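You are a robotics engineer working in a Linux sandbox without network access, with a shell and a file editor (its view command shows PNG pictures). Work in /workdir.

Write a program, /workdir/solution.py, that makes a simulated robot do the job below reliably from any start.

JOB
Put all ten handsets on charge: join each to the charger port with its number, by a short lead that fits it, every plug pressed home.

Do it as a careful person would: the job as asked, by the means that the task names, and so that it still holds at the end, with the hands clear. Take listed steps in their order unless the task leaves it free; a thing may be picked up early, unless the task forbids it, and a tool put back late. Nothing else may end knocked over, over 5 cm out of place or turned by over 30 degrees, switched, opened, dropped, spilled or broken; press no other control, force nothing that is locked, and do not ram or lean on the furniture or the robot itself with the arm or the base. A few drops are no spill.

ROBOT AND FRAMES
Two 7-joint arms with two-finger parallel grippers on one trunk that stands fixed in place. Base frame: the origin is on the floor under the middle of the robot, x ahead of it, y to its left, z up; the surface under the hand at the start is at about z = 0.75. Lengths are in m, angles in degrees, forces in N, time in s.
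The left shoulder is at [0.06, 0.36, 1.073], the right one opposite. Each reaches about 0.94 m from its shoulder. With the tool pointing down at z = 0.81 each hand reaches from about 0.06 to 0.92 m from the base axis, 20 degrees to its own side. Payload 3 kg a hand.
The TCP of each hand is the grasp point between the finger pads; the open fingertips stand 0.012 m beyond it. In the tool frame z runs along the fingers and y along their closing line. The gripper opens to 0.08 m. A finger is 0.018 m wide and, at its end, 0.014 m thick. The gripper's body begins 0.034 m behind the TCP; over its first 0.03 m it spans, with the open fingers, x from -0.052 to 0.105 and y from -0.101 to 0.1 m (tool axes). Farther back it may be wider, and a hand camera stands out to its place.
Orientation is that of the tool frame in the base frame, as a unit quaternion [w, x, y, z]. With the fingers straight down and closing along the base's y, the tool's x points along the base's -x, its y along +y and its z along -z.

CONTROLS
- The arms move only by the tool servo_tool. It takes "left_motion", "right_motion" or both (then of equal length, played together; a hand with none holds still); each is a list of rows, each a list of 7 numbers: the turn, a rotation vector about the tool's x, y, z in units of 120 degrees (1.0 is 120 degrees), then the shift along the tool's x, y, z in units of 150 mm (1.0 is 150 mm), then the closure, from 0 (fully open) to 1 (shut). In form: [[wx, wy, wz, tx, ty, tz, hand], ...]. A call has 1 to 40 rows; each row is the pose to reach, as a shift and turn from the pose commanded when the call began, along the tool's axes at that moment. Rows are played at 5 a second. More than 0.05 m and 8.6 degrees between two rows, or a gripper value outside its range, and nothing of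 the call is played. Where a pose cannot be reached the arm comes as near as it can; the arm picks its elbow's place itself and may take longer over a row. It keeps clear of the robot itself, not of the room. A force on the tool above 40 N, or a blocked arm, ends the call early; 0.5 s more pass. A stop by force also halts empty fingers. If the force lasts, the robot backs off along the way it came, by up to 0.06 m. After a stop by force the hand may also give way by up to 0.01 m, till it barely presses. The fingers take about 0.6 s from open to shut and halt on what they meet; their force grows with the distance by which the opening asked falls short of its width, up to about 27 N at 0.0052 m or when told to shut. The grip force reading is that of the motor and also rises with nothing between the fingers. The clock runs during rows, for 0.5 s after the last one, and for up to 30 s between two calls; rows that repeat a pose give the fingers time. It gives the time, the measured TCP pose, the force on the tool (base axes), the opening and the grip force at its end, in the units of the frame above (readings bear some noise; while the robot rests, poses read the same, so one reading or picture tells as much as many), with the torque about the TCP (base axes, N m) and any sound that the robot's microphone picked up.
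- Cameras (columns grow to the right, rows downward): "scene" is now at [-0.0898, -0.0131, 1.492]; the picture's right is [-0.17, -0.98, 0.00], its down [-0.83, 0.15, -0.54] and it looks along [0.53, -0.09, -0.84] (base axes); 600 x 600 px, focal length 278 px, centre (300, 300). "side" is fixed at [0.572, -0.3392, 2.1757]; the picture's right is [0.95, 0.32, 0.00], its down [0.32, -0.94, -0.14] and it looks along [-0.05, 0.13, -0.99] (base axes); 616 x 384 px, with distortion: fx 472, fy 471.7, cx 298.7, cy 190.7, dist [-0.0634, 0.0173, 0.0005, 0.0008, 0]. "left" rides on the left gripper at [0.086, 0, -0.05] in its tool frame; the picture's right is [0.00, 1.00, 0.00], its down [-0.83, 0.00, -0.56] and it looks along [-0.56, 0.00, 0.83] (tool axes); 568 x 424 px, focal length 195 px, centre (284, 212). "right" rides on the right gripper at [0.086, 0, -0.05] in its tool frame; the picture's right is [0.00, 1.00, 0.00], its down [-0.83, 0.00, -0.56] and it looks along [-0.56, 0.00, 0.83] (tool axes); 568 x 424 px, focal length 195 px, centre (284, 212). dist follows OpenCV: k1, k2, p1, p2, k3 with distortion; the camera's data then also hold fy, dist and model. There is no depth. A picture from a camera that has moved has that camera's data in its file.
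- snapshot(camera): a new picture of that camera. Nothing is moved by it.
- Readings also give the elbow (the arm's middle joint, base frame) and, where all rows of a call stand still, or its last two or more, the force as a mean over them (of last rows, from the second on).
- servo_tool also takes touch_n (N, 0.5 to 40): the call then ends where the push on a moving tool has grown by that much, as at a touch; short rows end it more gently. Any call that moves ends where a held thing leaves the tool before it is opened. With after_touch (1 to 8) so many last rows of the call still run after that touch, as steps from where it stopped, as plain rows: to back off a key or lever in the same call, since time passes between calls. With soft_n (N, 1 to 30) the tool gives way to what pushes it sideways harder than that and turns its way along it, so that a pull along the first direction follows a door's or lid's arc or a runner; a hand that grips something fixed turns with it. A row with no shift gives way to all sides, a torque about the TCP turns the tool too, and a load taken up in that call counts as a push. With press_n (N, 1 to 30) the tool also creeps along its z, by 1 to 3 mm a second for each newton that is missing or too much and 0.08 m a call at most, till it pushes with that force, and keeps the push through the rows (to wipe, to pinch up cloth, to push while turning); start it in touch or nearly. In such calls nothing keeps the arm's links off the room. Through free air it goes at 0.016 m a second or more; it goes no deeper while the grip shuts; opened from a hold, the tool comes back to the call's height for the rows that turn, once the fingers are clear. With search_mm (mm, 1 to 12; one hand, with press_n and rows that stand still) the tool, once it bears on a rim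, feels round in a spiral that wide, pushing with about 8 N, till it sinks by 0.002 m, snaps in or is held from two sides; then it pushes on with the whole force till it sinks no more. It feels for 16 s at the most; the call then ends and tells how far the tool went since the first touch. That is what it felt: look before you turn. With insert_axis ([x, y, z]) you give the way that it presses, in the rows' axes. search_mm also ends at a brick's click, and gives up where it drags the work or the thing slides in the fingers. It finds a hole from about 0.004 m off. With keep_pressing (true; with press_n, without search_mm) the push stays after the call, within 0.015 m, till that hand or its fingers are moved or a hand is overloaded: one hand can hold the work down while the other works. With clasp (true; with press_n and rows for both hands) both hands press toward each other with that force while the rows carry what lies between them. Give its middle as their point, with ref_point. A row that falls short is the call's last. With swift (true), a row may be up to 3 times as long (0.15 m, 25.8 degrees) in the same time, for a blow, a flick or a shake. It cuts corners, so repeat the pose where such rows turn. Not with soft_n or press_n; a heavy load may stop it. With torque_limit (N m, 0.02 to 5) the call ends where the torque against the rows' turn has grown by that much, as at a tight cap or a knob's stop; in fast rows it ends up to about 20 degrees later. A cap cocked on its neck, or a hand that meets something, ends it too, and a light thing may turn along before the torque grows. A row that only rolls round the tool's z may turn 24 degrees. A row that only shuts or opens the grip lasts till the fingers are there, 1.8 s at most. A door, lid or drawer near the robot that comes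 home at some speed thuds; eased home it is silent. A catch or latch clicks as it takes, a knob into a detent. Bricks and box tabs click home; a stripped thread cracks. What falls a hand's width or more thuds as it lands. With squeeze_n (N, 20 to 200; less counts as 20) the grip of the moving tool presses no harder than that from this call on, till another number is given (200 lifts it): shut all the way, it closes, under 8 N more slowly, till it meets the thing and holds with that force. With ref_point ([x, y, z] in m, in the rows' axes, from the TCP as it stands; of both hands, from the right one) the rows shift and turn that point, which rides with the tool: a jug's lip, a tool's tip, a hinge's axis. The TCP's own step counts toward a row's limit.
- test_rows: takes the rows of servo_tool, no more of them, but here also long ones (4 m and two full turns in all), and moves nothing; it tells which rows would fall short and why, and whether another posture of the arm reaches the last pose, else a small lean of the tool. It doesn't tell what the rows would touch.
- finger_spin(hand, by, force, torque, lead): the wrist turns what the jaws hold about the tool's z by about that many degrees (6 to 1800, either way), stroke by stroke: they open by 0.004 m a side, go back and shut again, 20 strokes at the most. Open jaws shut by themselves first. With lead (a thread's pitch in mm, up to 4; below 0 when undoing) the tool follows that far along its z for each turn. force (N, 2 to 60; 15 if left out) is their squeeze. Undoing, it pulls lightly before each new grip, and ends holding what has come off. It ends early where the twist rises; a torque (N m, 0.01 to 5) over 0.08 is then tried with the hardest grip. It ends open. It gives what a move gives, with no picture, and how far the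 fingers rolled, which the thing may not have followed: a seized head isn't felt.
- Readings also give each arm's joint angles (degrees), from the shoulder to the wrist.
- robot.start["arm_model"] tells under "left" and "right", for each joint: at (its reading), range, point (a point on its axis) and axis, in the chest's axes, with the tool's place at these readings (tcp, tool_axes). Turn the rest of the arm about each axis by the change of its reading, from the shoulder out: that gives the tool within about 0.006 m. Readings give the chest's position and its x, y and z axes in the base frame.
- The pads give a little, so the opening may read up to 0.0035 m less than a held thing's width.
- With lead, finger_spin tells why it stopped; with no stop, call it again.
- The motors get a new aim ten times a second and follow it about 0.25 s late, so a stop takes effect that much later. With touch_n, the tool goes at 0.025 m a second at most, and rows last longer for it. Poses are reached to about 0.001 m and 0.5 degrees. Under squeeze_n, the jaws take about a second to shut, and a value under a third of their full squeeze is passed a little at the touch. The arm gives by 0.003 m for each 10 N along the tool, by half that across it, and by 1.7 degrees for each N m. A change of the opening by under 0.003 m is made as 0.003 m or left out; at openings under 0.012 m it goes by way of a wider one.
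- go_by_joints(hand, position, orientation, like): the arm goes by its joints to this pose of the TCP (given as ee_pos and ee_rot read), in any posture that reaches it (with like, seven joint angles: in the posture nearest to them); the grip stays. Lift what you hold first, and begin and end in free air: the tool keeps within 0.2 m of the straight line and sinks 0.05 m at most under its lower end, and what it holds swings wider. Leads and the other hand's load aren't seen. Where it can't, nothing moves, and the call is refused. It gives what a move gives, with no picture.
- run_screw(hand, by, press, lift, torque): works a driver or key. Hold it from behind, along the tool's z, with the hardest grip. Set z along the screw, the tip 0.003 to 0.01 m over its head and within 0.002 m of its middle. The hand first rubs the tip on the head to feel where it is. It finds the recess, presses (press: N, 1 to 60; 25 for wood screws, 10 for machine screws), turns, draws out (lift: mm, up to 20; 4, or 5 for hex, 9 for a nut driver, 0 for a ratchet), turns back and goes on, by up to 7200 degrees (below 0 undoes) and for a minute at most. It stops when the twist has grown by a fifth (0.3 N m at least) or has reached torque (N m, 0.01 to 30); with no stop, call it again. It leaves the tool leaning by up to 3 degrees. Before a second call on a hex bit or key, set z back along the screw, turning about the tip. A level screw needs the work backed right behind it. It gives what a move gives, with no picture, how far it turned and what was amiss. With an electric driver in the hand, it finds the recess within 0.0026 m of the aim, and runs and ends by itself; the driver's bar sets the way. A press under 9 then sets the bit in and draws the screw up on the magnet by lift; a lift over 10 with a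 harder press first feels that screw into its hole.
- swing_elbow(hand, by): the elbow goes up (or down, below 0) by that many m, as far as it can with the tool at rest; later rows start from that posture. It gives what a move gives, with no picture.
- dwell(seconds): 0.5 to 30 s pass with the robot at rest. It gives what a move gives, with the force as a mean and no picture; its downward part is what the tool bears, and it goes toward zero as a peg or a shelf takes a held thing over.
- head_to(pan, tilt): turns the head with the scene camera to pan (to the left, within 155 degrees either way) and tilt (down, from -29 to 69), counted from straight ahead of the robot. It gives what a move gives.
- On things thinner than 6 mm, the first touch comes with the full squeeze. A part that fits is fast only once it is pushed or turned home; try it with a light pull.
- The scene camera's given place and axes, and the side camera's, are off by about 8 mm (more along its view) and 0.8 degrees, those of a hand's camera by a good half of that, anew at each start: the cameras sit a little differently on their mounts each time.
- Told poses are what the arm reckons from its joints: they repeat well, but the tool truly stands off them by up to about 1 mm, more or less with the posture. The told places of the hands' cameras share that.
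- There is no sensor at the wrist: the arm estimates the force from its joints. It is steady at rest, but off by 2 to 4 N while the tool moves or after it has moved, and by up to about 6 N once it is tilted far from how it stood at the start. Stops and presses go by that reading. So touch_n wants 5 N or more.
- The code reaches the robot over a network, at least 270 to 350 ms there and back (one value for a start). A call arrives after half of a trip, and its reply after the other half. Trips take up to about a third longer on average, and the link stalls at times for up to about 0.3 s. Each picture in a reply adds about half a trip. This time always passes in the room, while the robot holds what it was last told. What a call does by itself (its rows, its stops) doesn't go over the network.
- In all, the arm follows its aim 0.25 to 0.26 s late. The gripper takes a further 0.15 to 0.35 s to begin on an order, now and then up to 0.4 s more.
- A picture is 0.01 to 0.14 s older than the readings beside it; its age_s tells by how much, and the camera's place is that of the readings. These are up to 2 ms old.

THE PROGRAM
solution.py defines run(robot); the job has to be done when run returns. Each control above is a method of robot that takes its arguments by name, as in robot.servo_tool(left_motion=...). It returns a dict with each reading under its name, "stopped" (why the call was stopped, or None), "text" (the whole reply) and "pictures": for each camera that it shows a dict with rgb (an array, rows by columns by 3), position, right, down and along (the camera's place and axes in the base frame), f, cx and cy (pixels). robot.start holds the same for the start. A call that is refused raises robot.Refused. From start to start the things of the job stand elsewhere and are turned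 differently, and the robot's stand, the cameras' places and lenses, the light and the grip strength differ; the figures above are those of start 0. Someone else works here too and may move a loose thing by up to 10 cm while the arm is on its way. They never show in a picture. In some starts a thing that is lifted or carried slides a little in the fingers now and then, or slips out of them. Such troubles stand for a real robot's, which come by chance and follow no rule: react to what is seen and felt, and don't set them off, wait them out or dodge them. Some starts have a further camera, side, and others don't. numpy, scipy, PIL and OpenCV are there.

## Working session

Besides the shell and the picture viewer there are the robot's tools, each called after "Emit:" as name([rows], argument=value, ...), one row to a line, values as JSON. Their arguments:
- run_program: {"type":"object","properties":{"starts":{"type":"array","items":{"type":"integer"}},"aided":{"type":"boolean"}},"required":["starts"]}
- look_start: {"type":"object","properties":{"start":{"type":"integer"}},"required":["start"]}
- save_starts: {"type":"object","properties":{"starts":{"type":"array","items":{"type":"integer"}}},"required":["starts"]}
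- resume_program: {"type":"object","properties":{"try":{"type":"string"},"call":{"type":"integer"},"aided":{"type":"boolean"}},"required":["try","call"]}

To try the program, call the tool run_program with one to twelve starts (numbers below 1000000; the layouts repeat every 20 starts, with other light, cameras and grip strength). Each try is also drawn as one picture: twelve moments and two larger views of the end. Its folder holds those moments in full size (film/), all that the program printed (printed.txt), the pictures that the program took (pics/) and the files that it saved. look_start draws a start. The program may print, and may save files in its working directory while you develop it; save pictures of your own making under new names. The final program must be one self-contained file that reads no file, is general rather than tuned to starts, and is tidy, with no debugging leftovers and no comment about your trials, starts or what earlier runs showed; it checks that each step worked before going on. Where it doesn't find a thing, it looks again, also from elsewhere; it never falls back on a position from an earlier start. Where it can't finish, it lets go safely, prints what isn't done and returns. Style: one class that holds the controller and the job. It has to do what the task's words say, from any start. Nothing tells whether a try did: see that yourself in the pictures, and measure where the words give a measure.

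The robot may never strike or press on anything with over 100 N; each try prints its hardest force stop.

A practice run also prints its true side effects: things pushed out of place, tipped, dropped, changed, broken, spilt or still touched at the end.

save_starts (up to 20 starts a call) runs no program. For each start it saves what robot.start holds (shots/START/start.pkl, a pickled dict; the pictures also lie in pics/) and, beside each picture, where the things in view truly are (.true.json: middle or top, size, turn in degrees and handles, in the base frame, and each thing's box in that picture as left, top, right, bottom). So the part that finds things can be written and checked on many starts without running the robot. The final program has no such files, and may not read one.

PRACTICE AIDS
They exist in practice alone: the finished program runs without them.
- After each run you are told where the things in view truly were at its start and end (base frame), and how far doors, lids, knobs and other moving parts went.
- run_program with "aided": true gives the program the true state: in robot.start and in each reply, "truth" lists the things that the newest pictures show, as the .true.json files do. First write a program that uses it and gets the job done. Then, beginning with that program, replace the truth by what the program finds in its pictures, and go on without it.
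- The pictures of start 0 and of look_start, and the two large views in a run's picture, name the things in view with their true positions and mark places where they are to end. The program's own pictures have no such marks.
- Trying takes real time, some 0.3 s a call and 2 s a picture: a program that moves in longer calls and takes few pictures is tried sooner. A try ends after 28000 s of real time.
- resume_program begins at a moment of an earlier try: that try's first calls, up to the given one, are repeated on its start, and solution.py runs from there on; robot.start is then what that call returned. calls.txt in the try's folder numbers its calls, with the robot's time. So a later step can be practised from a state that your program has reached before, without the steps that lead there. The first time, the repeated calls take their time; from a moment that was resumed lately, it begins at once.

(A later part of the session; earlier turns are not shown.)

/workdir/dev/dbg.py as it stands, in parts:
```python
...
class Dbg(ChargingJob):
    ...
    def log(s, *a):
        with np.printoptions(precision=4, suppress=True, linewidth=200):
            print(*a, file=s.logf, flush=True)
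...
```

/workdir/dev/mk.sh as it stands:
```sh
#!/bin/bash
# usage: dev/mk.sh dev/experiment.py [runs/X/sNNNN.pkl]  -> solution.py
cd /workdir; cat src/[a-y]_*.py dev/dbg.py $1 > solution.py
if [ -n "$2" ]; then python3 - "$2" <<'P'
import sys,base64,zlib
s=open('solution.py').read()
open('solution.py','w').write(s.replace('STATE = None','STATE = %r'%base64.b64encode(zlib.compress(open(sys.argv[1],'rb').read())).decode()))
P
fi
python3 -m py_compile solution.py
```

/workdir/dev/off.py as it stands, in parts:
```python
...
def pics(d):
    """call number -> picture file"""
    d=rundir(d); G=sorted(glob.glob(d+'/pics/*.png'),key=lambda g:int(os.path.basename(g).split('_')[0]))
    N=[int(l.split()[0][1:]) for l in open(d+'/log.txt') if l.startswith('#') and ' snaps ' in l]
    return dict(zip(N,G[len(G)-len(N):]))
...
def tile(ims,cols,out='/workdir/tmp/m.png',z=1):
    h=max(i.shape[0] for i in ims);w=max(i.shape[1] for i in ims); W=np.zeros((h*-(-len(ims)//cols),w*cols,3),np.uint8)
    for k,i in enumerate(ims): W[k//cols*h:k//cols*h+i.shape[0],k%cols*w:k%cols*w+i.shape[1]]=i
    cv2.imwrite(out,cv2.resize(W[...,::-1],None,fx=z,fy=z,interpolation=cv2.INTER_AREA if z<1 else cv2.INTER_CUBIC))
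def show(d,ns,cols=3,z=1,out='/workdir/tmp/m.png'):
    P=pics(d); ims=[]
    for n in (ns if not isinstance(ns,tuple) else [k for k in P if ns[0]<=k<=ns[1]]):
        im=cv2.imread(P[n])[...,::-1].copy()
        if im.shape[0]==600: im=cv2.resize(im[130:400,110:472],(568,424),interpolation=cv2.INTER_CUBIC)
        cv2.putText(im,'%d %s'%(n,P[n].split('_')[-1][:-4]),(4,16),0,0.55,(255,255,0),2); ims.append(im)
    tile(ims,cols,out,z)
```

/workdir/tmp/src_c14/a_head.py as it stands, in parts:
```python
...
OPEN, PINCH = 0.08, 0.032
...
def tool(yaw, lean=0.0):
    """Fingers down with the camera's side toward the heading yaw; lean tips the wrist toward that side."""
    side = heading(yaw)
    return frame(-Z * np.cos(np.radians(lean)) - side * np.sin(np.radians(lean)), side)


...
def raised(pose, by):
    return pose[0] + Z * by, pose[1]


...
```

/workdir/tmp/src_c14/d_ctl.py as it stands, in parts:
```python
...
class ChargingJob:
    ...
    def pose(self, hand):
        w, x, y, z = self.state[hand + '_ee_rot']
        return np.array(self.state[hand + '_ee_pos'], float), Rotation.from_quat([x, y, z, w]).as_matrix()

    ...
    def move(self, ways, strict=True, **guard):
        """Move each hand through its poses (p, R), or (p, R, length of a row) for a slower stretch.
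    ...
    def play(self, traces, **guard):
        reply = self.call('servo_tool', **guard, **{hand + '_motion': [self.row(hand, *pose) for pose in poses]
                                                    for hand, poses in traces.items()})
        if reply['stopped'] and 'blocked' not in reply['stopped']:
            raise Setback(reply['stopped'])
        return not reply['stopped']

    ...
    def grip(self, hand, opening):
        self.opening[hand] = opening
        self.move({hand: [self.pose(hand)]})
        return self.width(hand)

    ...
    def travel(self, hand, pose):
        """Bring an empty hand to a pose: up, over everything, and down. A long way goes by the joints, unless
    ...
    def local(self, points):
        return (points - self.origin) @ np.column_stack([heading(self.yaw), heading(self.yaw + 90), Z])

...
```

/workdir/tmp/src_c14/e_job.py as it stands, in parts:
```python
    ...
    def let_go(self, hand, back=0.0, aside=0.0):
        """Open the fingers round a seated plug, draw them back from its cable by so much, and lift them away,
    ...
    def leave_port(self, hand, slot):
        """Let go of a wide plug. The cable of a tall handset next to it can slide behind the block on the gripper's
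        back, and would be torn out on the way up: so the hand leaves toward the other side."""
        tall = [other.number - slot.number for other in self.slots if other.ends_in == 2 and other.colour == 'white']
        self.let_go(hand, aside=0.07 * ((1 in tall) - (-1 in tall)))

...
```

Emit:
resume_program(try="038_start76", call=428, aided=true)

```text
start 76: the program ran to its end; ended at 953 s after 16 calls; force stops 0; side effects: none; picture: runs/039_start76/film.png
truly, at the start (base frame, m): short white lead middle [0.637, 0.202, 0.752]; wide white plug middle [0.621, 0.114, 0.754], turned -87.0 degrees; narrow white plug middle [0.663, 0.117, 0.753], turned 96.0 degrees; short black lead middle [0.373, -0.458, 0.753]; wide black plug middle [0.313, -0.392, 0.754], turned 119.0 degrees; round-pin black plug middle [0.349, -0.372, 0.754], turned -61.0 degrees; short white lead middle [0.453, 0.218, 0.752]; wide white plug middle [0.454, 0.129, 0.754], turned -75.0 degrees; narrow white plug middle [0.495, 0.14, 0.753], turned 107.0 degrees; short white lead middle [0.344, 0.207, 0.752]; wide white plug middle [0.296, 0.134, 0.754], turned -111.0 degrees; narrow white plug middle [0.33, 0.118, 0.753], turned 71.0 degrees; short black lead middle [0.631, -0.586, 0.752]; wide black plug middle [0.61, -0.498, 0.754], turned 90.0 degrees; round-pin black plug middle [0.652, -0.498, 0.754], turned -105.0 degrees; short white lead middle [0.596, -0.436, 0.752]
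truly, at the end (base frame, m): short white lead middle [0.637, 0.202, 0.752]; wide white plug middle [0.621, 0.114, 0.754], turned -87.0 degrees; narrow white plug middle [0.663, 0.117, 0.753], turned 96.0 degrees; short black lead middle [0.45, -0.3, 0.885]; wide black plug middle [0.432, -0.286, 0.789], turned -90.0 degrees; round-pin black plug middle [0.508, -0.286, 0.883], turned -90.0 degrees; short white lead middle [0.453, 0.218, 0.752]; wide white plug middle [0.454, 0.129, 0.754], turned -75.0 degrees; narrow white plug middle [0.495, 0.14, 0.753], turned 107.0 degrees; short white lead middle [0.359, -0.134, 0.777]; wide white plug middle [0.432, -0.172, 0.79], turned -90.0 degrees; narrow white plug middle [0.333, -0.017, 0.755], turned -177.0 degrees; short black lead middle [0.631, -0.586, 0.752]; wide black plug middle [0.61, -0.498, 0.754], turned 90.0 degrees; round-pin black plug middle [0.652, -0.498, 0.754], turned -105.0 degrees; short white lead middle [0.596, -0.436, 0.752]
(0, 0, 0.003) [0.    0.    0.003] [-0.2 -0.2 -0.9] {}
(-0.014, 0, 0.038) [-0.014  0.     0.038] [-0.3  0.  -1.4] {}
(-0.02, 0, 0.055) [-0.02  -0.001  0.055] [-0.7  0.  -1.8] {}
(-0.027, 0, 0.075) [-0.027  0.     0.075] [ 0.  -0.7 -1.7] {}
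(-0.034, 0, 0.095) [-0.034  0.001  0.095] [ 0.4 -0.8 -1.8] {}
```

```bash
cd /workdir; python3 - <<'P'
exec(open('/workdir/dev/off.py').read())
P=pics('039_start76'); print(P.keys())
ims=[cv2.imread(P[k])[::-1,::-1,::-1] for k in list(P)[:2]+list(P)[3:]]
tile([i[90:424,60:508].copy() for i in ims],3,z=1.2)
P
```

```text
dict_keys([3, 5, 8, 10, 12, 14, 16])
```

View /workdir/tmp/m.png

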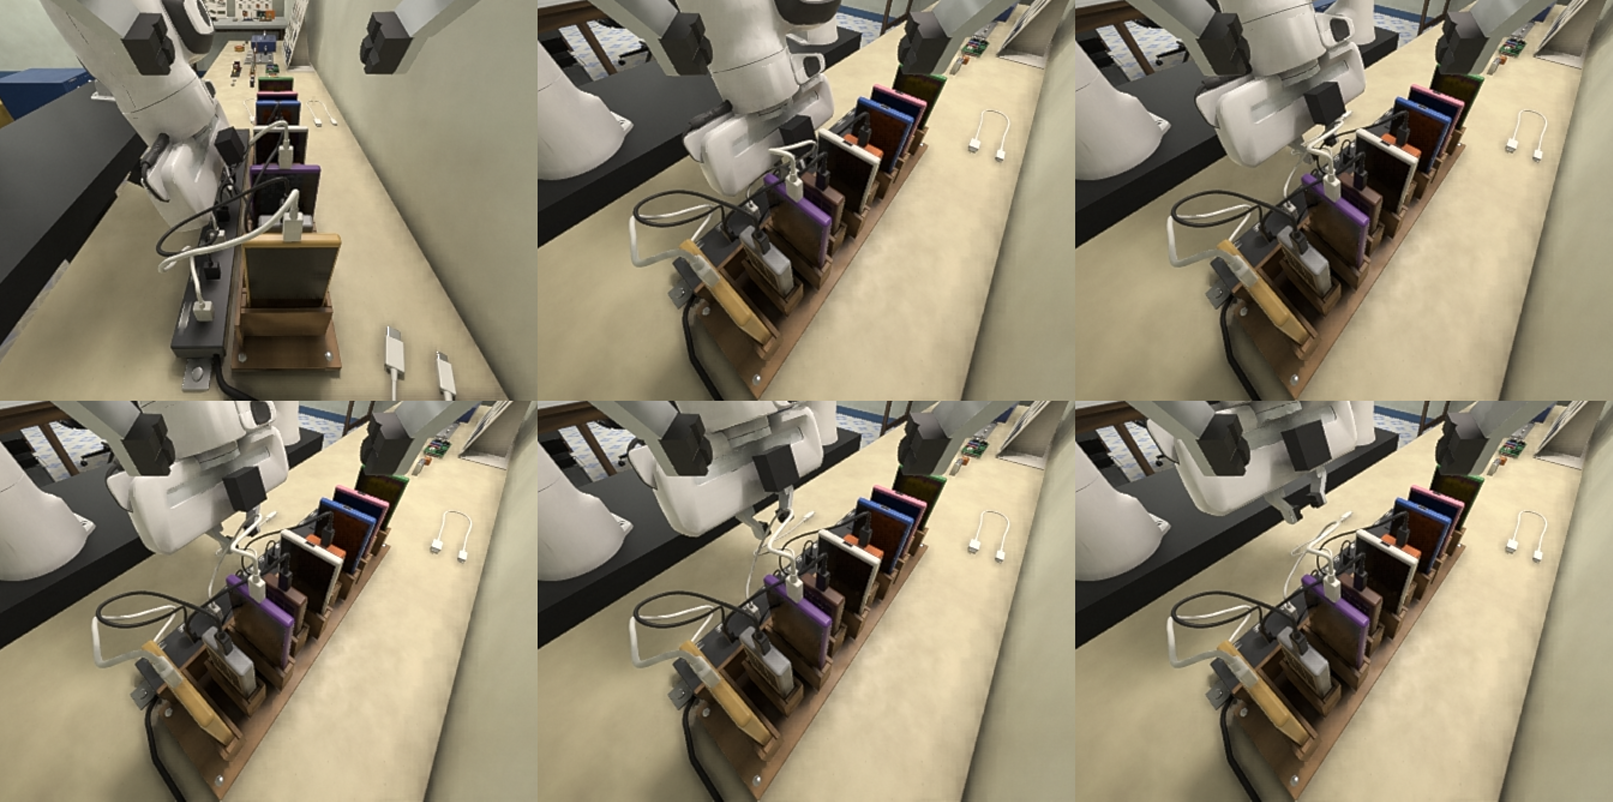

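```bash
cd /workdir; python3 - <<'P'
exec(open('/workdir/dev/off.py').read())
P=pics('039_start76')
a=cv2.imread(P[3])[::-1,::-1,::-1]; b=cv2.imread(P[5])[::-1,::-1,::-1]; c=cv2.imread(P[10])[::-1,::-1,::-1]
tile([a[160:310,170:340].copy(),b[140:290,200:370].copy(),c[120:270,200:370].copy()],3,z=3.2,out='tmp/m2.png')
P
cat > dev/k7.py <<'P'

STATE = None
def run(robot):
    j = Dbg(robot)
    import base64, zlib
    vars(j).update(pickle.loads(zlib.decompress(base64.b64decode(STATE))))
    p, R = j.pose('left'); v = j.local(p)[1]
    slot = min(j.slots, key=lambda s: abs(s.v - v))
    j.opening['right'] = PINCH; j.opening['left'] = 0
    try:
        j.leave_port('left', slot)
        print(dict(j.heard))
    except Exception:
        traceback.print_exc(limit=-2)
P
dev/mk.sh dev/k7.py runs/038_start76/s0425.pkl
```

```text
(no output)
```

Emit:
resume_program(try="038_start76", call=428, aided=true)

```text
start 76: the program ran to its end; ended at 936 s after 2 calls; force stops 0; side effects: none; picture: runs/040_start76/film.png
truly, at the start (base frame, m): short white lead middle [0.637, 0.202, 0.752]; wide white plug middle [0.621, 0.114, 0.754], turned -87.0 degrees; narrow white plug middle [0.663, 0.117, 0.753], turned 96.0 degrees; short black lead middle [0.373, -0.458, 0.753]; wide black plug middle [0.313, -0.392, 0.754], turned 119.0 degrees; round-pin black plug middle [0.349, -0.372, 0.754], turned -61.0 degrees; short white lead middle [0.453, 0.218, 0.752]; wide white plug middle [0.454, 0.129, 0.754], turned -75.0 degrees; narrow white plug middle [0.495, 0.14, 0.753], turned 107.0 degrees; short white lead middle [0.344, 0.207, 0.752]; wide white plug middle [0.296, 0.134, 0.754], turned -111.0 degrees; narrow white plug middle [0.33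, 0.118, 0.753], turned 71.0 degrees; short black lead middle [0.631, -0.586, 0.752]; wide black plug middle [0.61, -0.498, 0.754], turned 90.0 degrees; round-pin black plug middle [0.652, -0.498, 0.754], turned -105.0 degrees; short white lead middle [0.596, -0.436, 0.752]
truly, at the end (base frame, m): short white lead middle [0.637, 0.202, 0.752]; wide white plug middle [0.621, 0.114, 0.754], turned -87.0 degrees; narrow white plug middle [0.663, 0.117, 0.753], turned 96.0 degrees; short black lead middle [0.45, -0.3, 0.885]; wide black plug middle [0.432, -0.286, 0.789], turned -90.0 degrees; short white lead middle [0.453, 0.218, 0.752]; wide white plug middle [0.454, 0.129, 0.754], turned -75.0 degrees; narrow white plug middle [0.495, 0.14, 0.753], turned 107.0 degrees; short white lead middle [0.359, -0.134, 0.777]; wide white plug middle [0.432, -0.172, 0.789], turned -90.0 degrees; narrow white plug middle [0.333, -0.017, 0.755], turned -177.0 degrees; short black lead middle [0.631, -0.586, 0.752]; wide black plug middle [0.61, -0.498, 0.754], turned 90.0 degrees; round-pin black plug middle [0.652, -0.498, 0.754], turned -105.0 degrees; short white lead middle [0.596, -0.436, 0.752]; wide white plug middle [0.611, -0.347, 0.754], turned 67.0 degrees
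{}
```

View /workdir/tmp/m2.png

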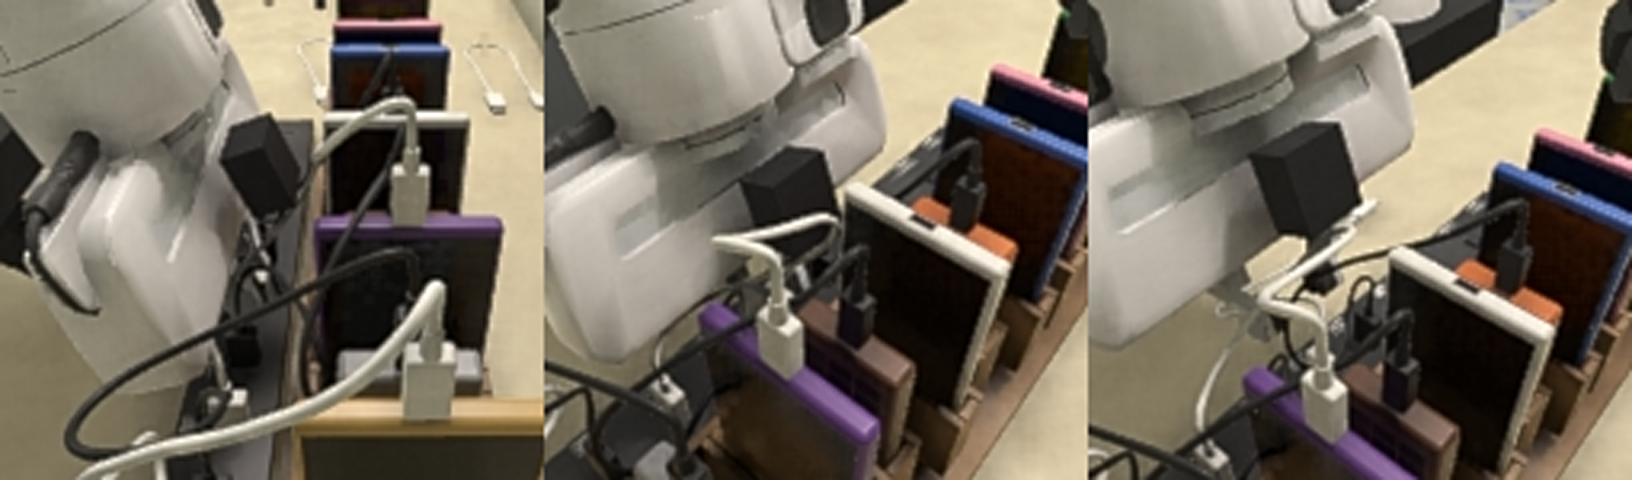

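```bash
cd /workdir; cat > dev/k8.py <<'P'

STATE = None
def run(robot):
    j = Dbg(robot)
    import base64, zlib
    vars(j).update(pickle.loads(zlib.decompress(base64.b64decode(STATE))))
    p, R = j.pose('left'); v = j.local(p)[1]
    slot = min(j.slots, key=lambda s: abs(s.v - v))
    j.opening['right'] = PINCH; j.opening['left'] = 0
    def pull(hand, name):
        p, R = j.pose(hand); F0 = np.array(j.state[hand + '_force']); pops = j.heard['pop']; out = []
        for k in range(1, 16):
            try: j.play({hand: [(j.pose(hand)[0] + Z * 0.001, R)]})
            except Setback as e: out.append(str(e)[:40])
            out.append('%.1f:%.1f' % ((j.pose(hand)[0] - p)[2] * 1000, j.state[hand + '_force'][2] - F0[2]))
            if j.heard['pop'] > pops: out.append('POP'); break
        print(name, *out)
    try:
        j.grip('left', 0.02); j.move({'left': [(p + R[:, 2] * 0.004, R, 0.002)]}); j.grip('left', 0)
        pull('left', 'wide')
        j.leave_port('left', slot)
        for n, z in ((10, 0.924), (5, 0.897)):
            s = j.slots[n - 1]; pose = np.r_[s.socket[:2], z], tool(j.yaw + 180)
            j.opening['right'] = 0.026
            j.travel('right', raised((pose[0] + X * 0.016, pose[1]), 0.1)); j.move({'right': [(pose[0] + X * 0.016, pose[1], 0.01), (*raised(pose, -0.003), 0.005)]}, strict=False)
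            print(j.grip('right', 0))
            pull('right', s.colour)
            j.let_go('right', back=0.016)
    except Exception:
        traceback.print_exc(limit=-2)
P
dev/mk.sh dev/k8.py runs/038_start76/s0425.pkl
```

```text
(no output)
```

Emit:
resume_program(try="038_start76", call=428)

```text
start 76: the program ran to its end; ended at 1012 s after 56 calls; force stops 0; side effects: none; picture: runs/041_start76/film.png
truly, at the start (base frame, m): short white lead middle [0.637, 0.202, 0.752]; wide white plug middle [0.621, 0.114, 0.754], turned -87.0 degrees; narrow white plug middle [0.663, 0.117, 0.753], turned 96.0 degrees; short black lead middle [0.373, -0.458, 0.753]; wide black plug middle [0.313, -0.392, 0.754], turned 119.0 degrees; round-pin black plug middle [0.349, -0.372, 0.754], turned -61.0 degrees; short white lead middle [0.453, 0.218, 0.752]; wide white plug middle [0.454, 0.129, 0.754], turned -75.0 degrees; narrow white plug middle [0.495, 0.14, 0.753], turned 107.0 degrees; short white lead middle [0.344, 0.207, 0.752]; wide white plug middle [0.296, 0.134, 0.754], turned -111.0 degrees; narrow white plug middle [0.33, 0.118, 0.753], turned 71.0 degrees; short black lead middle [0.631, -0.586, 0.752]; wide black plug middle [0.61, -0.498, 0.754], turned 90.0 degrees; round-pin black plug middle [0.652, -0.498, 0.754], turned -105.0 degrees; short white lead middle [0.596, -0.436, 0.752]
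truly, at the end (base frame, m): short white lead middle [0.637, 0.202, 0.752]; wide white plug middle [0.621, 0.114, 0.754], turned -87.0 degrees; narrow white plug middle [0.663, 0.117, 0.753], turned 96.0 degrees; short black lead middle [0.45, -0.3, 0.885]; wide black plug middle [0.432, -0.286, 0.789], turned -90.0 degrees; round-pin black plug middle [0.508, -0.286, 0.883], turned -90.0 degrees; short white lead middle [0.453, 0.218, 0.752]; wide white plug middle [0.454, 0.129, 0.754], turned -75.0 degrees; narrow white plug middle [0.495, 0.14, 0.753], turned 107.0 degrees; short white lead middle [0.335, -0.136, 0.765]; wide white plug middle [0.42, -0.162, 0.791], turned -26.0 degrees; narrow white plug middle [0.334, -0.02, 0.753], turned -168.0 degrees; short black lead middle [0.631, -0.586, 0.752]; wide black plug middle [0.61, -0.498, 0.754], turned 90.0 degrees; round-pin black plug middle [0.652, -0.498, 0.754], turned -105.0 degrees; short white lead middle [0.596, -0.436, 0.752]
wide -0.2:-2.3 0.3:-4.8 1.6:-5.1 2.1:-8.3 3.0:-9.1 4.1:-3.1 8.2:1.6 POP
0.0061
white 0.5:-0.4 1.3:-0.2 2.5:-1.7 3.0:-1.9 4.2:-1.8 5.7:-2.0 6.1:-2.2 7.7:-2.1 8.1:-2.1 9.6:-2.0 10.1:-2.1 11.9:-2.5 12.2:-2.3 14.0:-2.4 14.3:-2.4
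0.0072
black 0.7:-0.5 1.6:-0.5 2.9:-1.7 3.4:-1.4 5.0:-0.9 5.6:-1.6 6.5:-1.5 7.7:-1.0 8.6:-1.3 9.9:-0.8 10.6:-1.4 12.1:-1.2 12.7:-1.2 13.3:-0.6 15.0:-1.3
```

```bash
cd /workdir; sed -n '/^#503 /,/^#540 /p' runs/038_start41/log.txt | cut -c1-200; python3 - <<'P'
exec(open('/workdir/dev/off.py').read())
P=pics('038_start41'); print([k for k in P if 100<k<540])
P
```

```text
#503 t=1082.9 r=893 snaps camer=right 
< VERDICT 8w:790/0 8n:914/0 9w:790/0 9r:884/0
> plug_in_wide [<slot 6>]
>> take_lead [right white]
>>> choose_plug [white]
>>>> scan [front 0]
#504 t=1085.5 r=894 servo right=5 | p=[0.3958, -0.0517, 1.0607] w=0.0322 F=[0.8, -0.8, 0.3] q=[26, -6, 11, 125, 13, 77, 32] 
#505 t=1087.0 r=895 servo right=3 | p=[0.3953, -0.0531, 0.9434] w=0.0322 F=[0.9, -0.2, 0.3] q=[26, 3, 12, 133, 14, 60, 30] 
#506 t=1087.0 r=895 snaps camer=right 
<<<< scan [<w white 0.67 (0.3760,0.1620) 282 c4>] [None None]
>>>> scan [left front 0]
#507 t=1089.3 r=897 servo right=3 | p=[0.395, -0.0531, 1.0598] w=0.0322 F=[0.9, -0.4, 0.4] q=[25, -6, 12, 125, 14, 77, 32] 
#508 t=1092.6 r=898 go_by hand=right | p=[0.3598, -0.4003, 1.4007] w=0.0322 F=[1.0, -0.9, -0.8] q=[-5, -34, -2, 101, -1, 113, -57] 
#509 t=1095.6 r=899 go_by hand=left | p=[0.4355, 0.1379, 1.0604] w=0.0322 F=[0.4, 1.6, 0.1] q=[19, -8, 8, 127, 10, 79, 23] 
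#510 t=1097.0 r=900 servo left_=3 | p=[0.4352, 0.1363, 0.9336] w=0.0322 F=[0.8, 0.0, 0.6] q=[19, 3, 9, 135, 10, 60, 21] 
#511 t=1097.0 r=900 snaps camer=left 
<<<< scan [<w white edge 0.84 (0.4587,0.2440) 334 c56> <w wide 0.77 (0.4274,0.1943) 334 c56> <w wide 0.74 (0.3605,0.1649) 290 c56> <w white 0.68 (0.3768,0.1618) 282 c56>] [None None]
<<< choose_plug <w wide 0.74 (0.3605,0.1649) 290 c56> [None None]
>>> fetch [<w wide 0.74 (0.3605,0.1649) 290 c56> right]
>>>> look_closely [right <w wide 0.74 (0.3605,0.1649) 290 c56> <>]
#512 t=1100.9 r=904 servo left_=3 | p=[0.4346, 0.1365, 1.0592] w=0.0322 F=[0.7, 0.4, -1.0] q=[18, -8, 8, 127, 10, 79, 23] 
#513 t=1103.8 r=905 go_by hand=left | p=[0.3593, 0.4001, 1.3999] w=0.0322 F=[1.2, 0.9, -1.6] q=[-5, -34, -2, 101, -1, 113, -56] 
#514 t=1106.6 r=906 go_by hand=right | p=[0.3238, 0.2561, 1.0598] w=0.0322 F=[1.0, -0.2, -0.9] q=[54, 23, 16, 90, -6, 68, -50] 
#515 t=1108.4 r=907 servo right=5 | p=[0.3246, 0.2559, 0.8387] w=0.0322 F=[2.0, -0.3, -1.3] q=[56, 39, 12, 99, -11, 44, -47] 
#516 t=1108.4 r=907 snaps camer=right 
<<<< look_closely <w wide 0.81 (0.3601,0.1662) 290 c56> [None None]
#517 t=1112.7 r=911 servo right=4 | p=[0.3188, 0.2655, 0.7831] w=0.0162 F=[1.4, -0.9, -1.3] q=[57, 46, 11, 95, -13, 40, -46] 
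#518 t=1114.9 r=912 servo touch=14 right=7 | p=[0.318, 0.2654, 0.763] w=0.0162 F=[0.8, -0.3, 0.0] q=[58, 48, 11, 94, -14, 38, -45] 
#519 t=1116.3 r=913 servo right=1 | p=[0.318, 0.2654, 0.7631] w=0.0022 F=[0.9, -0.1, 0.0] q=[58, 48, 11, 94, -14, 38, -45] 
#520 t=1119.2 r=917 servo right=8 | p=[0.419, 0.2662, 0.772] w=0.0022 F=[1.3, -1.7, -0.6] q=[52, 55, 11, 81, -13, 46, -54] 
#521 t=1120.5 r=919 servo right=1 | p=[0.4189, 0.2662, 0.7705] w=0.0163 F=[1.0, -1.8, -2.3] q=[52, 55, 11, 81, -13, 45, -54] 
>>>> scan [left front]
#522 t=1122.7 r=920 servo right=7 | p=[0.4193, 0.265, 1.0602] w=0.0163 F=[2.2, -1.4, -2.1] q=[50, 33, 14, 73, -8, 74, -56] 
#523 t=1125.8 r=921 go_by hand=right | p=[0.3596, -0.4, 1.4005] w=0.0163 F=[1.4, -0.8, -1.0] q=[-5, -34, -1, 101, -1, 113, -56] 
#524 t=1128.7 r=922 go_by hand=left | p=[0.4357, 0.1376, 1.0596] w=0.0322 F=[0.6, 0.4, 1.7] q=[20, -8, 6, 127, 10, 79, 23] 
#525 t=1130.1 r=923 servo left_=3 | p=[0.4346, 0.1372, 0.934] w=0.0322 F=[-0.1, -0.1, 0.3] q=[20, 2, 7, 135, 10, 61, 21] 
#526 t=1130.1 r=923 snaps camer=left 
<<<< scan [<w white 0.83 (0.4104,0.1709) 243 c56> <w wide 0.79 (0.4561,0.1412) 281 c56> <w wide 0.77 (0.3870,0.1665) 245 c56>] [None None]
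>>> choose_plug [white]
>>>> scan [front 0]
#527 t=1133.6 r=926 servo left_=3 | p=[0.4351, 0.1384, 1.0594] w=0.0322 F=[0.1, -0.2, 0.5] q=[20, -8, 7, 127, 10, 79, 23] 
#528 t=1136.4 r=927 go_by hand=left | p=[0.36, 0.4001, 1.3998] w=0.0322 F=[-0.3, -0.4, 0.4] q=[-5, -34, -2, 101, -1, 113, -56] 
#529 t=1139.6 r=928 go_by hand=right | p=[0.3956, -0.0522, 1.0599] w=0.0163 F=[0.9, -0.2, 0.9] q=[28, -6, 10, 125, 13, 77, 32] 
#530 t=1141.1 r=929 servo right=3 | p=[0.3955, -0.053, 0.9441] w=0.0323 F=[0.8, -1.3, 1.4] q=[28, 3, 10, 133, 13, 60, 30] 
#531 t=1141.1 r=929 snaps camer=right 
<<<< scan [<w wide 0.79 (0.3853,0.1675) 244 c3>] [None None]
<<< choose_plug <w wide 0.79 (0.3853,0.1675) 244 c3> [None None]
>>> pick [right <w wide 0.79 (0.3853,0.1675) 244 c3> 1.090]
>>>> look_closely [right <w wide 0.79 (0.3853,0.1675) 244 c3> <>]
#532 t=1145.2 r=931 servo right=11 | p=[0.384, 0.1661, 1.0595] w=0.0323 F=[0.2, -1.6, -1.1] q=[39, 14, 21, 104, -6, 64, 9] 
#533 t=1147.0 r=932 servo right=5 | p=[0.3836, 0.1663, 0.839] w=0.0323 F=[1.1, -0.6, 0.8] q=[44, 32, 14, 112, -12, 38, 14] 
#534 t=1147.0 r=933 snaps camer=right 
<<<< look_closely <w wide 0.85 (0.3872,0.1679) 244 c10> [None None]
#535 t=1150.1 r=935 servo right=4 | p=[0.3865, 0.1659, 0.7822] w=0.0283 F=[2.0, -1.1, -0.1] q=[46, 39, 12, 110, -14, 33, 15] 
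#536 t=1152.3 r=935 servo touch=14 right=7 | p=[0.3859, 0.1665, 0.7636] w=0.0283 F=[1.6, 0.1, 0.4] q=[46, 41, 12, 109, -15, 31, 15] 
#537 t=1153.8 r=936 servo right=1 | p=[0.3858, 0.1665, 0.7633] w=0.0150 F=[1.4, -0.6, 0.3] q=[46, 41, 12, 109, -15, 31, 15] 
<<< pick True [None <held wide face [-0.002   0.      0.0093] w 0.0150>]
<< take_lead False [None <held wide face [-0.002   0.      0.0093] w 0.0150>]
#538 t=1158.7 r=942 servo right=20 | p=[0.356, -0.0384, 1.0648] w=0.0150 F=[0.3, 0.3, -0.6] q=[51, -29, -9, 157, 59, 32, -94]  heard: thud, thud
>> hand_over [right]
#539 t=1162.0 r=945 go_by hand=left | p=[0.3972, 0.0496, 1.1396] w=0.0322 F=[-0.4, 0.6, 0.4] q=[53, -35, -8, 157, 43, 14, 14] 
#540 t=1164.6 r=948 servo left_=9 | p=[0.3522, -0.0048, 1.0846] w=0.0322 F=[0.1, 0.1, -0.4] q=[70, -26, -10, 158, 59, -2, 8] 
[112, 117, 121, 126, 131, 143, 147, 163, 170, 174, 190, 195, 199, 203, 207, 219, 224, 227, 232, 248, 255, 259, 275, 280, 283, 288, 293, 304, 308, 324, 331, 335, 351, 356, 360, 365, 370, 373, 377, 387, 391, 400, 403, 407, 416, 421, 431, 436, 440, 451, 455, 471, 478, 482, 498, 503, 506, 511, 516, 526, 531, 534]
```

```bash
cd /workdir; python3 - <<'P'
exec(open('/workdir/dev/off.py').read())
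show('038_start41',[283,365,431,511,516,526,531,534],3,0.9)
P
```

```text
(no output)
```

View /workdir/tmp/m.png

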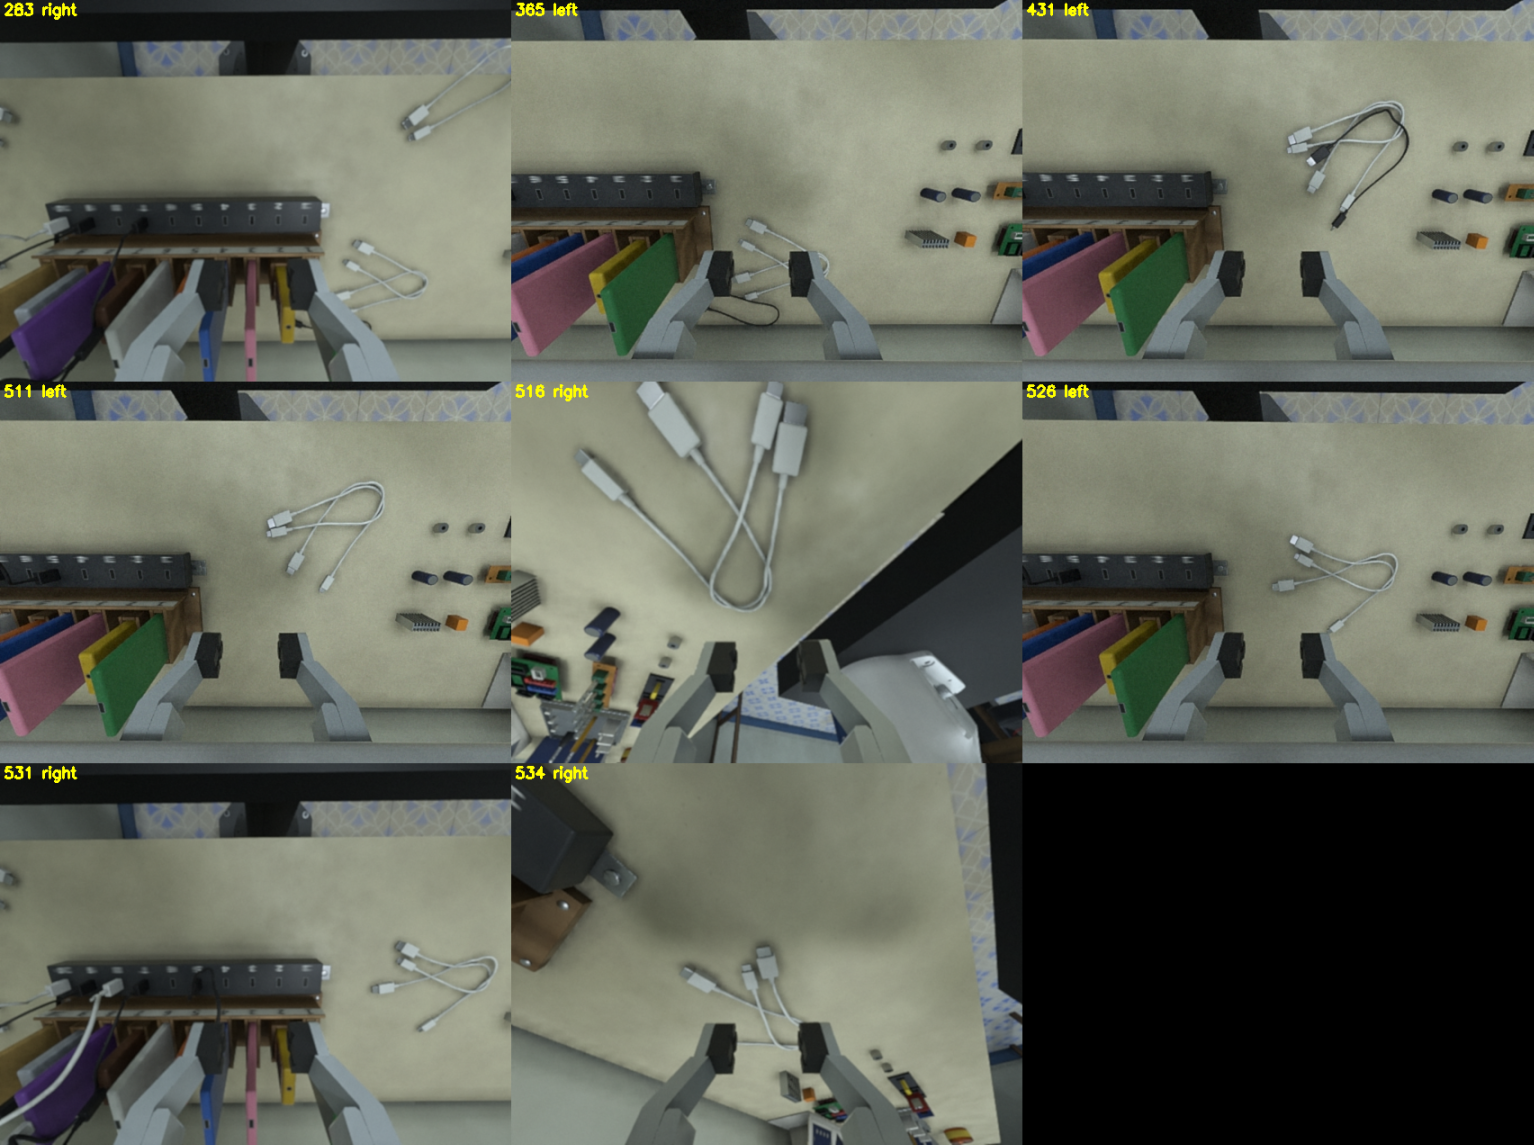

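```bash
cd /workdir; sed -n '/^def mark_leads/,$p' src/b_vision.py
```

```text
def mark_leads(plan):
    """Give the plan its marks: how white, how black and how unlike the table each point is."""
    rgb = plan.rgb.copy()
    rgb[~plan.seen] = np.median(rgb[plan.seen], 0)
    scale = plan.step / 0.002
    ground = cv2.medianBlur(cv2.resize(rgb, None, fx=scale, fy=scale, interpolation=cv2.INTER_AREA), 29)
    ground = np.log(cv2.resize(ground.astype(np.float32), rgb.shape[1::-1]) + 8)
    change = np.log(cv2.GaussianBlur(rgb.astype(np.float32), (0, 0), 0.6) + 8) - ground
    bluer = change[..., 2] - change[..., :2].mean(2)
    black = np.clip((np.clip(bluer, 0, 0.3) * 0.8 - change.mean(2) - 0.3) / 0.45, 0, 1)
    light = np.clip((change[..., 2] + 0.2) / 0.2, 0, 1)
    reach = np.ones((round(0.025 / plan.step) | 1,) * 2)
    peak = cv2.dilate(cv2.GaussianBlur(bluer * light * plan.seen, (0, 0), 0.0012 / plan.step), reach)
    neutral = np.clip((bluer / np.clip(cv2.blur(peak, reach.shape), 0.09, 0.3) - 0.25) / 0.5, 0, 1)
    white = neutral * light
    plan.marks = np.dstack([white, black, np.maximum(neutral, black)]) * plan.seen[..., None].astype(np.float32)
    plan.anything = plan.marks[..., 2].copy()
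    plan.thick = cv2.morphologyEx(plan.anything, cv2.MORPH_OPEN, cv2.getStructuringElement(cv2.MORPH_ELLIPSE, (7, 7)))


def plug_pattern(kind, on_edge, colour):
    """Sample points (along, across; from the middle of the body) and their weight for each mark. Seen aslant, a
    plug shows its sides: so also how far each point then moves outward, and how high over the middle it lies."""
    length, width, thick, tip, tip_width, tip_thick = np.array(PLUGS[kind]) * 1000
    if on_edge:
        width, thick, tip_width, tip_thick = thick, width, tip_thick, tip_width
    end, half, tip_half, own = length / 2, width / 2, tip_width / 2, COLOURS.index(colour)

    def band(u0, u1, v0, v1, mark, weight, spread, lift=(0, 0)):
        us = np.linspace(u0, u1, max(2, round((u1 - u0) / 3.5) + 1))
        vs = np.linspace(v0, v1, max(2, round((v1 - v0) / 2.5) + 1))
        points = grid(us, np.r_[-vs, vs])
        weights = np.tile(np.eye(3)[mark] * weight / len(points), (len(points), 1))
        return points / 1000, weights, np.sign(points) * spread / 2000, np.ones_like(points) * lift / 2000

    parts = [band(1 - end, end - 1, 0.5, half - 0.7, own, 0.35, (0, 0), (thick, thick)),
             band(1 - end, end - 1, half - 2, half - 0.7, own, 0.3, (0, thick), (thick, 0)),
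             band(0.7 - end, 2.5 - end, 0.5, half - 0.7, own, 0.08, (thick, 0)),
             band(-end - 22, -end - 1, 0.1, 0.7, own, 0.15, (0, 0)),
             band(end + 1, end + tip - 0.7, 0.1, max(tip_half - 1, 0.3), 2, 0.12, (tip_thick, 0)),
             band(-end, end, half + 0.7, half + 3, own, -0.6, (0, thick)),
             band(-end - 6, -end - 0.7, 3.5, max(half, 5), own, -0.3, (thick, 0)),
             band(-end - 22, -end - 8, 4.5, 7, own, -0.1, (0, 0)),
             band(end + tip + 0.7, end + tip + 4, 0.1, half, own, -0.25, (tip_thick, 0)),
             band(end + 0.7, end + tip, tip_half + 1.5, half + 2, own, -0.1, (thick, tip_thick))]
    return [np.vstack(column) for column in zip(*parts)]


def placed(poses, offsets):
    """Where points given along and across a thing lie, for each of its poses (x, y, heading in degrees)."""
    c, s = np.cos(np.radians(poses[:, 2:])), np.sin(np.radians(poses[:, 2:]))
    u, v = offsets[..., 0], offsets[..., 1]
    return np.stack([poses[:, :1] + c * u - s * v, poses[:, 1:2] + s * u + c * v], -1)


def shapes_of(colours):
    return [(kind, on_edge, colour) for colour in colours for kind in (colour, 'wide') for on_edge in (False, True)]


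def find_plugs(plan, shapes, least):
    """The plugs of these shapes (kind, on edge, colour) in a marked plan, best match first."""
    found = []
    stride, size = round(0.003 / plan.step), round(0.005 / plan.step) | 1
    for kind, on_edge, colour in shapes:
        offsets, weights, spread, lift = plug_pattern(kind, on_edge, colour)
        height = PLUGS[kind][1 if on_edge else 2] / 2

        def rate(poses):
            slant = (poses[:, :2] - plan.eye[:2]) / (plan.eye[2] - TABLE)
            own_slant = placed(np.c_[0 * slant, -poses[:, 2]], slant[:, None])
            points = placed(poses, offsets + spread * np.abs(own_slant) + lift * own_slant)
            points = points + slant[:, None] * (height + TABLE - plan.points[0, 0, 2])
            return at(plan, plan.marks, points).reshape(len(poses), -1) @ weights.ravel()

        solid = cv2.blur(plan.marks[..., COLOURS.index(colour)], (size, size))[::stride, ::stride]
        seeds = plan.points[::stride, ::stride][solid > 0.55][:1500, :2]
        if not len(seeds):
            continue
        poses = [np.c_[seeds, np.full(len(seeds), yaw)] for yaw in range(0, 360, 15)]
        poses, scores = np.vstack(poses), np.concatenate([rate(p) for p in poses])
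        for _ in range(16):
            if not len(poses) or scores.max() < least - 0.15:
                break
            pose = poses[scores.argmax()]
            far = np.linalg.norm(poses[:, :2] - pose[:2], axis=1) > 0.008
            poses, scores = poses[far], scores[far]
            trials = [pose, pose + [0, 0, 180]]
            for reach in (1.5, 1.5, 0.7, 0.3):
                moves = grid(*[np.arange(-2, 3)] * 3) * [0.001, 0.001, 3] * reach
                trials = [(t + moves)[rate(t + moves).argmax()] for t in trials]
            results = rate(np.array(trials))
            x, y, yaw = trials[results.argmax()]
            middle = np.array([x, y, TABLE + height])
            found.append(Thing(kind=kind, on_edge=on_edge, colour=colour, score=results.max(), yaw=yaw % 360,
                               middle=middle, face=middle + heading(yaw) * PLUGS[kind][0] / 2, plan=plan))
    kept = []
    for plug in sorted(found, key=lambda p: -p.score):
        if plug.score > least and all(np.linalg.norm(plug.middle - k.middle) > 0.011 for k in kept):
            plug.cable = follow_cable(plan, plug)
            kept.append(plug)
    return kept


def follow_cable(plan, plug):
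    """Poses (x, y, heading) every CABLE_STEP along the cable from a plug's rear, as far as it can be followed."""
    mark = np.ascontiguousarray(plan.marks[..., COLOURS.index(plug.colour)])
    ahead = np.arange(1, 7) * 0.002
    line, flanks = grid(ahead, [0]), grid(ahead, [-0.005, 0.005])
    rear = plug.middle - heading(plug.yaw) * (PLUGS[plug.kind][0] / 2 + 0.004)
    pose, path, misses = np.array([*rear[:2], plug.yaw + 180]), [], 0
    bends = np.arange(-30, 31, 5)
    while len(path) < 56 and misses < 3:
        poses = pose + np.outer(bends, [0, 0, 1])
        scores = at(plan, mark, placed(poses, line)).mean(1) - 0.5 * at(plan, mark, placed(poses, flanks)).mean(1)
        best = (scores - 0.004 * np.abs(bends)).argmax()
        pose = poses[best] + heading(poses[best, 2]) * CABLE_STEP
        misses = misses + 1 if scores[best] < 0.22 else 0
        path.append(pose)
    return np.reshape(path[:len(path) - misses], (-1, 3))


def course(plug):
    """Points on the bench along a plug and its cable."""
    points = np.vstack([plug.face[:2], plug.middle[:2], plug.cable[:, :2]])
    return np.c_[points, np.full(len(points), TABLE)]


def covered(plug):
    """The points at which a cable of the other colour passes over a plug's lead."""
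    points, own = course(plug)[1:], COLOURS.index(plug.colour)
    points = np.vstack([points[:-1] + np.diff(points, axis=0) * share for share in np.arange(0, 1, 0.2)] + [points])
    marks = at(plug.plan, plug.plan.marks, points)
    return points[marks[:, 1 - own] - marks[:, own] > 0.5]


def contact(plug, other):
    """Over what length two plugs' cables run together: much for the ends of one lead, a little where leads cross."""
    return CABLE_STEP * (distances(course(plug), course(other)) < 0.005).sum()


def one_lead(plug, other):
    """Whether these are two ends of one lead, or two sightings of one end."""
    same = np.linalg.norm(plug.middle - other.middle) < 0.01
    return plug.colour == other.colour and (same or contact(plug, other) > 0.05)


def distances(points, others):
    """How far each point lies from the nearest of the others, seen from above."""
    return np.linalg.norm(points[:, None, :2] - others[:, :2], axis=2).min(1, initial=1.0)


def clutter(plan, grip):
    """How much lies under the open fingers at a grip, or between them beside what they are to take."""
    p, R = grip.pose
    across = np.arange(0.0005, grip.opening / 2 + 0.018, 0.001)
    offsets = grid(np.arange(-0.011, 0.0115, 0.001), np.r_[-across[::-1], across], [0.008])
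    own = (abs(offsets[:, 1]) < grip.opening / 2 + 0.001) & (abs(offsets @ R.T @ grip.across) < grip.half + 0.005)
    marks = (at(plan, plan.thick if grip.lift else plan.anything, p + offsets @ R.T) * ~own).reshape(23, -1)
    return 14 * max(0, cv2.blur(marks, (4, 4)).max() - 0.4) + np.clip(marks - 0.3, 0, 1).sum() / 31


def table_likeness(plan):
    """1 where the plan is about as light and as yellow as the table, 0 where it is far darker or greyer."""
    log = np.log(cv2.GaussianBlur(plan.rgb.astype(np.float32), (0, 0), 1.0) + 8)
    light, yellow = log.mean(2), log[..., :2].mean(2) - log[..., 2]
    ahead = plan.seen & (np.abs(plan.points[..., :2] - [0.48, -0.1]) < [0.2, 0.35]).all(2)
    table = ahead & (light > np.median(light[ahead]))
    return np.minimum(np.clip((light - np.median(light[table]) + 0.8) / 0.35, 0, 1),
                      np.clip((yellow - np.median(yellow[table]) + 0.18) / 0.1, 0, 1))


def find_charger(view):
    """Rough (x, y, heading in degrees) of the middle of the row of ports: a dark bar on the light table."""
    plan = plan_view(view, (0.1, -0.7), (0.9, 0.5), (TABLE + PORT_Z) / 2, 0.002)
    light = table_likeness(plan)
    end = PITCH * (COUNT - 1) / 2 + 0.025
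    along, deep = np.linspace(-end + 0.01, end - 0.01, 16), [-0.02, -0.008, 0.004]
    pairs = [(grid([-0.045, -0.034], along), grid([-0.022, 0.008], along))]
    pairs += [(grid(deep, [s * (end + 0.006), s * (end + 0.03)]), grid(deep, [s * (end - 0.006), s * (end - 0.03)]))
              for s in (-1, 1)]

    def rate(poses):
        steps = np.array([at(plan, light, placed(poses, outer)).mean(1) - at(plan, light, placed(poses, inner)).mean(1)
                          for outer, inner in pairs])
        return steps.min(0) + 0.5 * steps.mean(0)

    poses = grid(np.arange(0.3, 0.7, 0.006), np.arange(-0.35, 0.15, 0.008), np.arange(-12, 13, 3))
    poses = poses[rate(poses).argmax()] + grid(*[np.arange(-4, 5)] * 3) * [0.0015, 0.002, 0.5]
    scores = rate(poses)
    return poses[scores.argmax()] if scores.max() > 0.7 else None


def hole_plan(view, low, high, z, kind):
    """A plan whose score tells how much darker a hole of this kind would be there than each of its four sides."""
    plan = plan_view(view, low, high, z, 0.0004)
    light = np.log(plan.rgb.max(2).astype(np.float32) + 12)
    half_x, half_y = np.array(HOLES[kind]) / 2
    x, y = np.meshgrid(*[np.arange(-24, 25) * plan.step] * 2, indexing='ij')

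    def mean(area):
        return cv2.filter2D(light, -1, area.astype(np.float32) / area.sum())

    sides = [mean((s * u > a) & (s * u < a + 0.0016) & (np.abs(v) < b))
             for u, v, a, b in ((x, y, half_x, 0.7 * half_y), (y, x, half_y, 0.8 * half_x)) for s in (-1, 1)]
    inside = mean((np.abs(x) < half_x - 0.0004) & (np.abs(y) < half_y - 0.0005))
    score = 0.6 * np.min(sides, 0) + 0.4 * np.mean(sides, 0) - inside
    plan.score = cv2.GaussianBlur(score, (0, 0), 1.5) * plan.seen
    return plan


def best_hole(plan, point, reach):
    """The best scoring point of a hole plan within reach of point, and its score (0 on the window's border)."""
    offsets = grid(*[np.linspace(-reach, reach, 41)] * 2)
    scores = at(plan, plan.score, point[:2] + offsets)
    offset = offsets[scores.argmax()]
    return np.r_[point[:2] + offset, plan.points[0, 0, 2]], scores.max() * (np.abs(offset).max() < reach)


def sight_hole(views, about, kind, reach):
    """The best hole of this kind near a point, and its score, for each view from nearly over it."""
    return [best_hole(hole_plan(view, about - 0.02, about + 0.02, about[2], kind), about, reach)
            for view in views if abs(view.p - about)[1] < 0.11]


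def port_row():
    return np.c_[np.zeros(COUNT), PITCH * ((COUNT - 1) / 2 - np.arange(COUNT))]


def find_ports(view, rough):
    """Sightings (index, point) of the charger's ports near a rough (x, y, heading)."""
    plan = hole_plan(view, rough[:2] - [0.08, 0.22], rough[:2] + [0.08, 0.22], PORT_Z, 'wide')
    blurred = cv2.GaussianBlur(np.clip(plan.score, 0, 0.3), (0, 0), 2)
    poses = rough + grid(np.arange(-0.012, 0.0125, 0.001), np.arange(-0.018, 0.0185, 0.001), np.arange(-5, 5.1, 0.25))
    rows = placed(poses, port_row())
    row = rows[at(plan, blurred, rows).sum(1).argmax()]
    holes = [best_hole(plan, point, 0.003) for point in row]
    return [(i, point) for i, (point, score) in enumerate(holes) if score > 0.08]
```

```bash
cd /workdir; python3 - <<'P'
import glob,re,os
for d in sorted(glob.glob('runs/0[23]*')):
    f=d+'/log.txt'
    if not os.path.exists(f): continue
    L=open(f).read().split('\n')
    nw=sum(l.lstrip('> ').startswith('seat_wide') for l in L)
    if nw<3: continue
    ev=[];ctx=''
    for l in L:
        if l.startswith('>') or l.startswith('<'): ctx=l.split('[')[0].strip()[:22]
        if l.startswith('#') and ('thud' in l or 'pop' in l) and 'lay_anew' not in ctx:
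            ev.append('%s(%s|%s)'%(l.split()[0],ctx.replace(' ','').replace('>>','>').replace('<<','<')[:16],re.search('heard: (.*)',l).group(1).replace('thud','T').replace('pop','P').replace(', ','')))
    print(d[5:],nw,*ev)
P
```

```text
022_start1 9 #157(>find_free_end|TT) #224(>hand_over|T)
022_start13 3
022_start2 20
022_start4 8 #392(>>look_closely|T) #508(>set_down|T)
026_start10 10
026_start13 10 #46(>>scan|TT) #712(<take_lead<wwide|T)
026_start6 6
026_start7 6 #270(<<look_closely<b|P)
027_start11 10
027_start13 10
027_start17 10
027_start6 10 #768(<<look_closely<w|T) #806(<take_leadFalse|T)
029_start1 12
029_start12 6 #177(<<look_closely<b|P) #201(>recover|TTT)
029_start19 12
029_start3 15 #308(<<look_closely<b|P)
029_start4 10 #774(>>press_home|P)
029_start9 10
031_start40 10
031_start42 10 #122(<<pickTrue|T)
031_start45 10 #667(>>press_home|P)
031_start47 10 #651(>>press_home|P)
031_start48 10 #421(>recover|T)
031_start50 11 #563(>set_down|T)
037_start54 8 #420(>recover|PT) #656(>press_home|P) #762(<<look_closely<b|TT) #763(>recover|TTT)
037_start55 14 #773(>set_down|T) #920(<<look_closely<w|P)
037_start56 11 #896(<<look_closely<w|PT)
037_start58 10
038_start41 9 #538(<take_leadFalse|TT)
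038_start43 10
038_start52 10
038_start74 10
038_start75 10 #575(>>press_home|P)
038_start76 10 #430(>>press_home|P) #431(>inspect|P) #432(>inspect|TTT) #775(>>press_home|PT) #828(<<look_closely<w|P)
```

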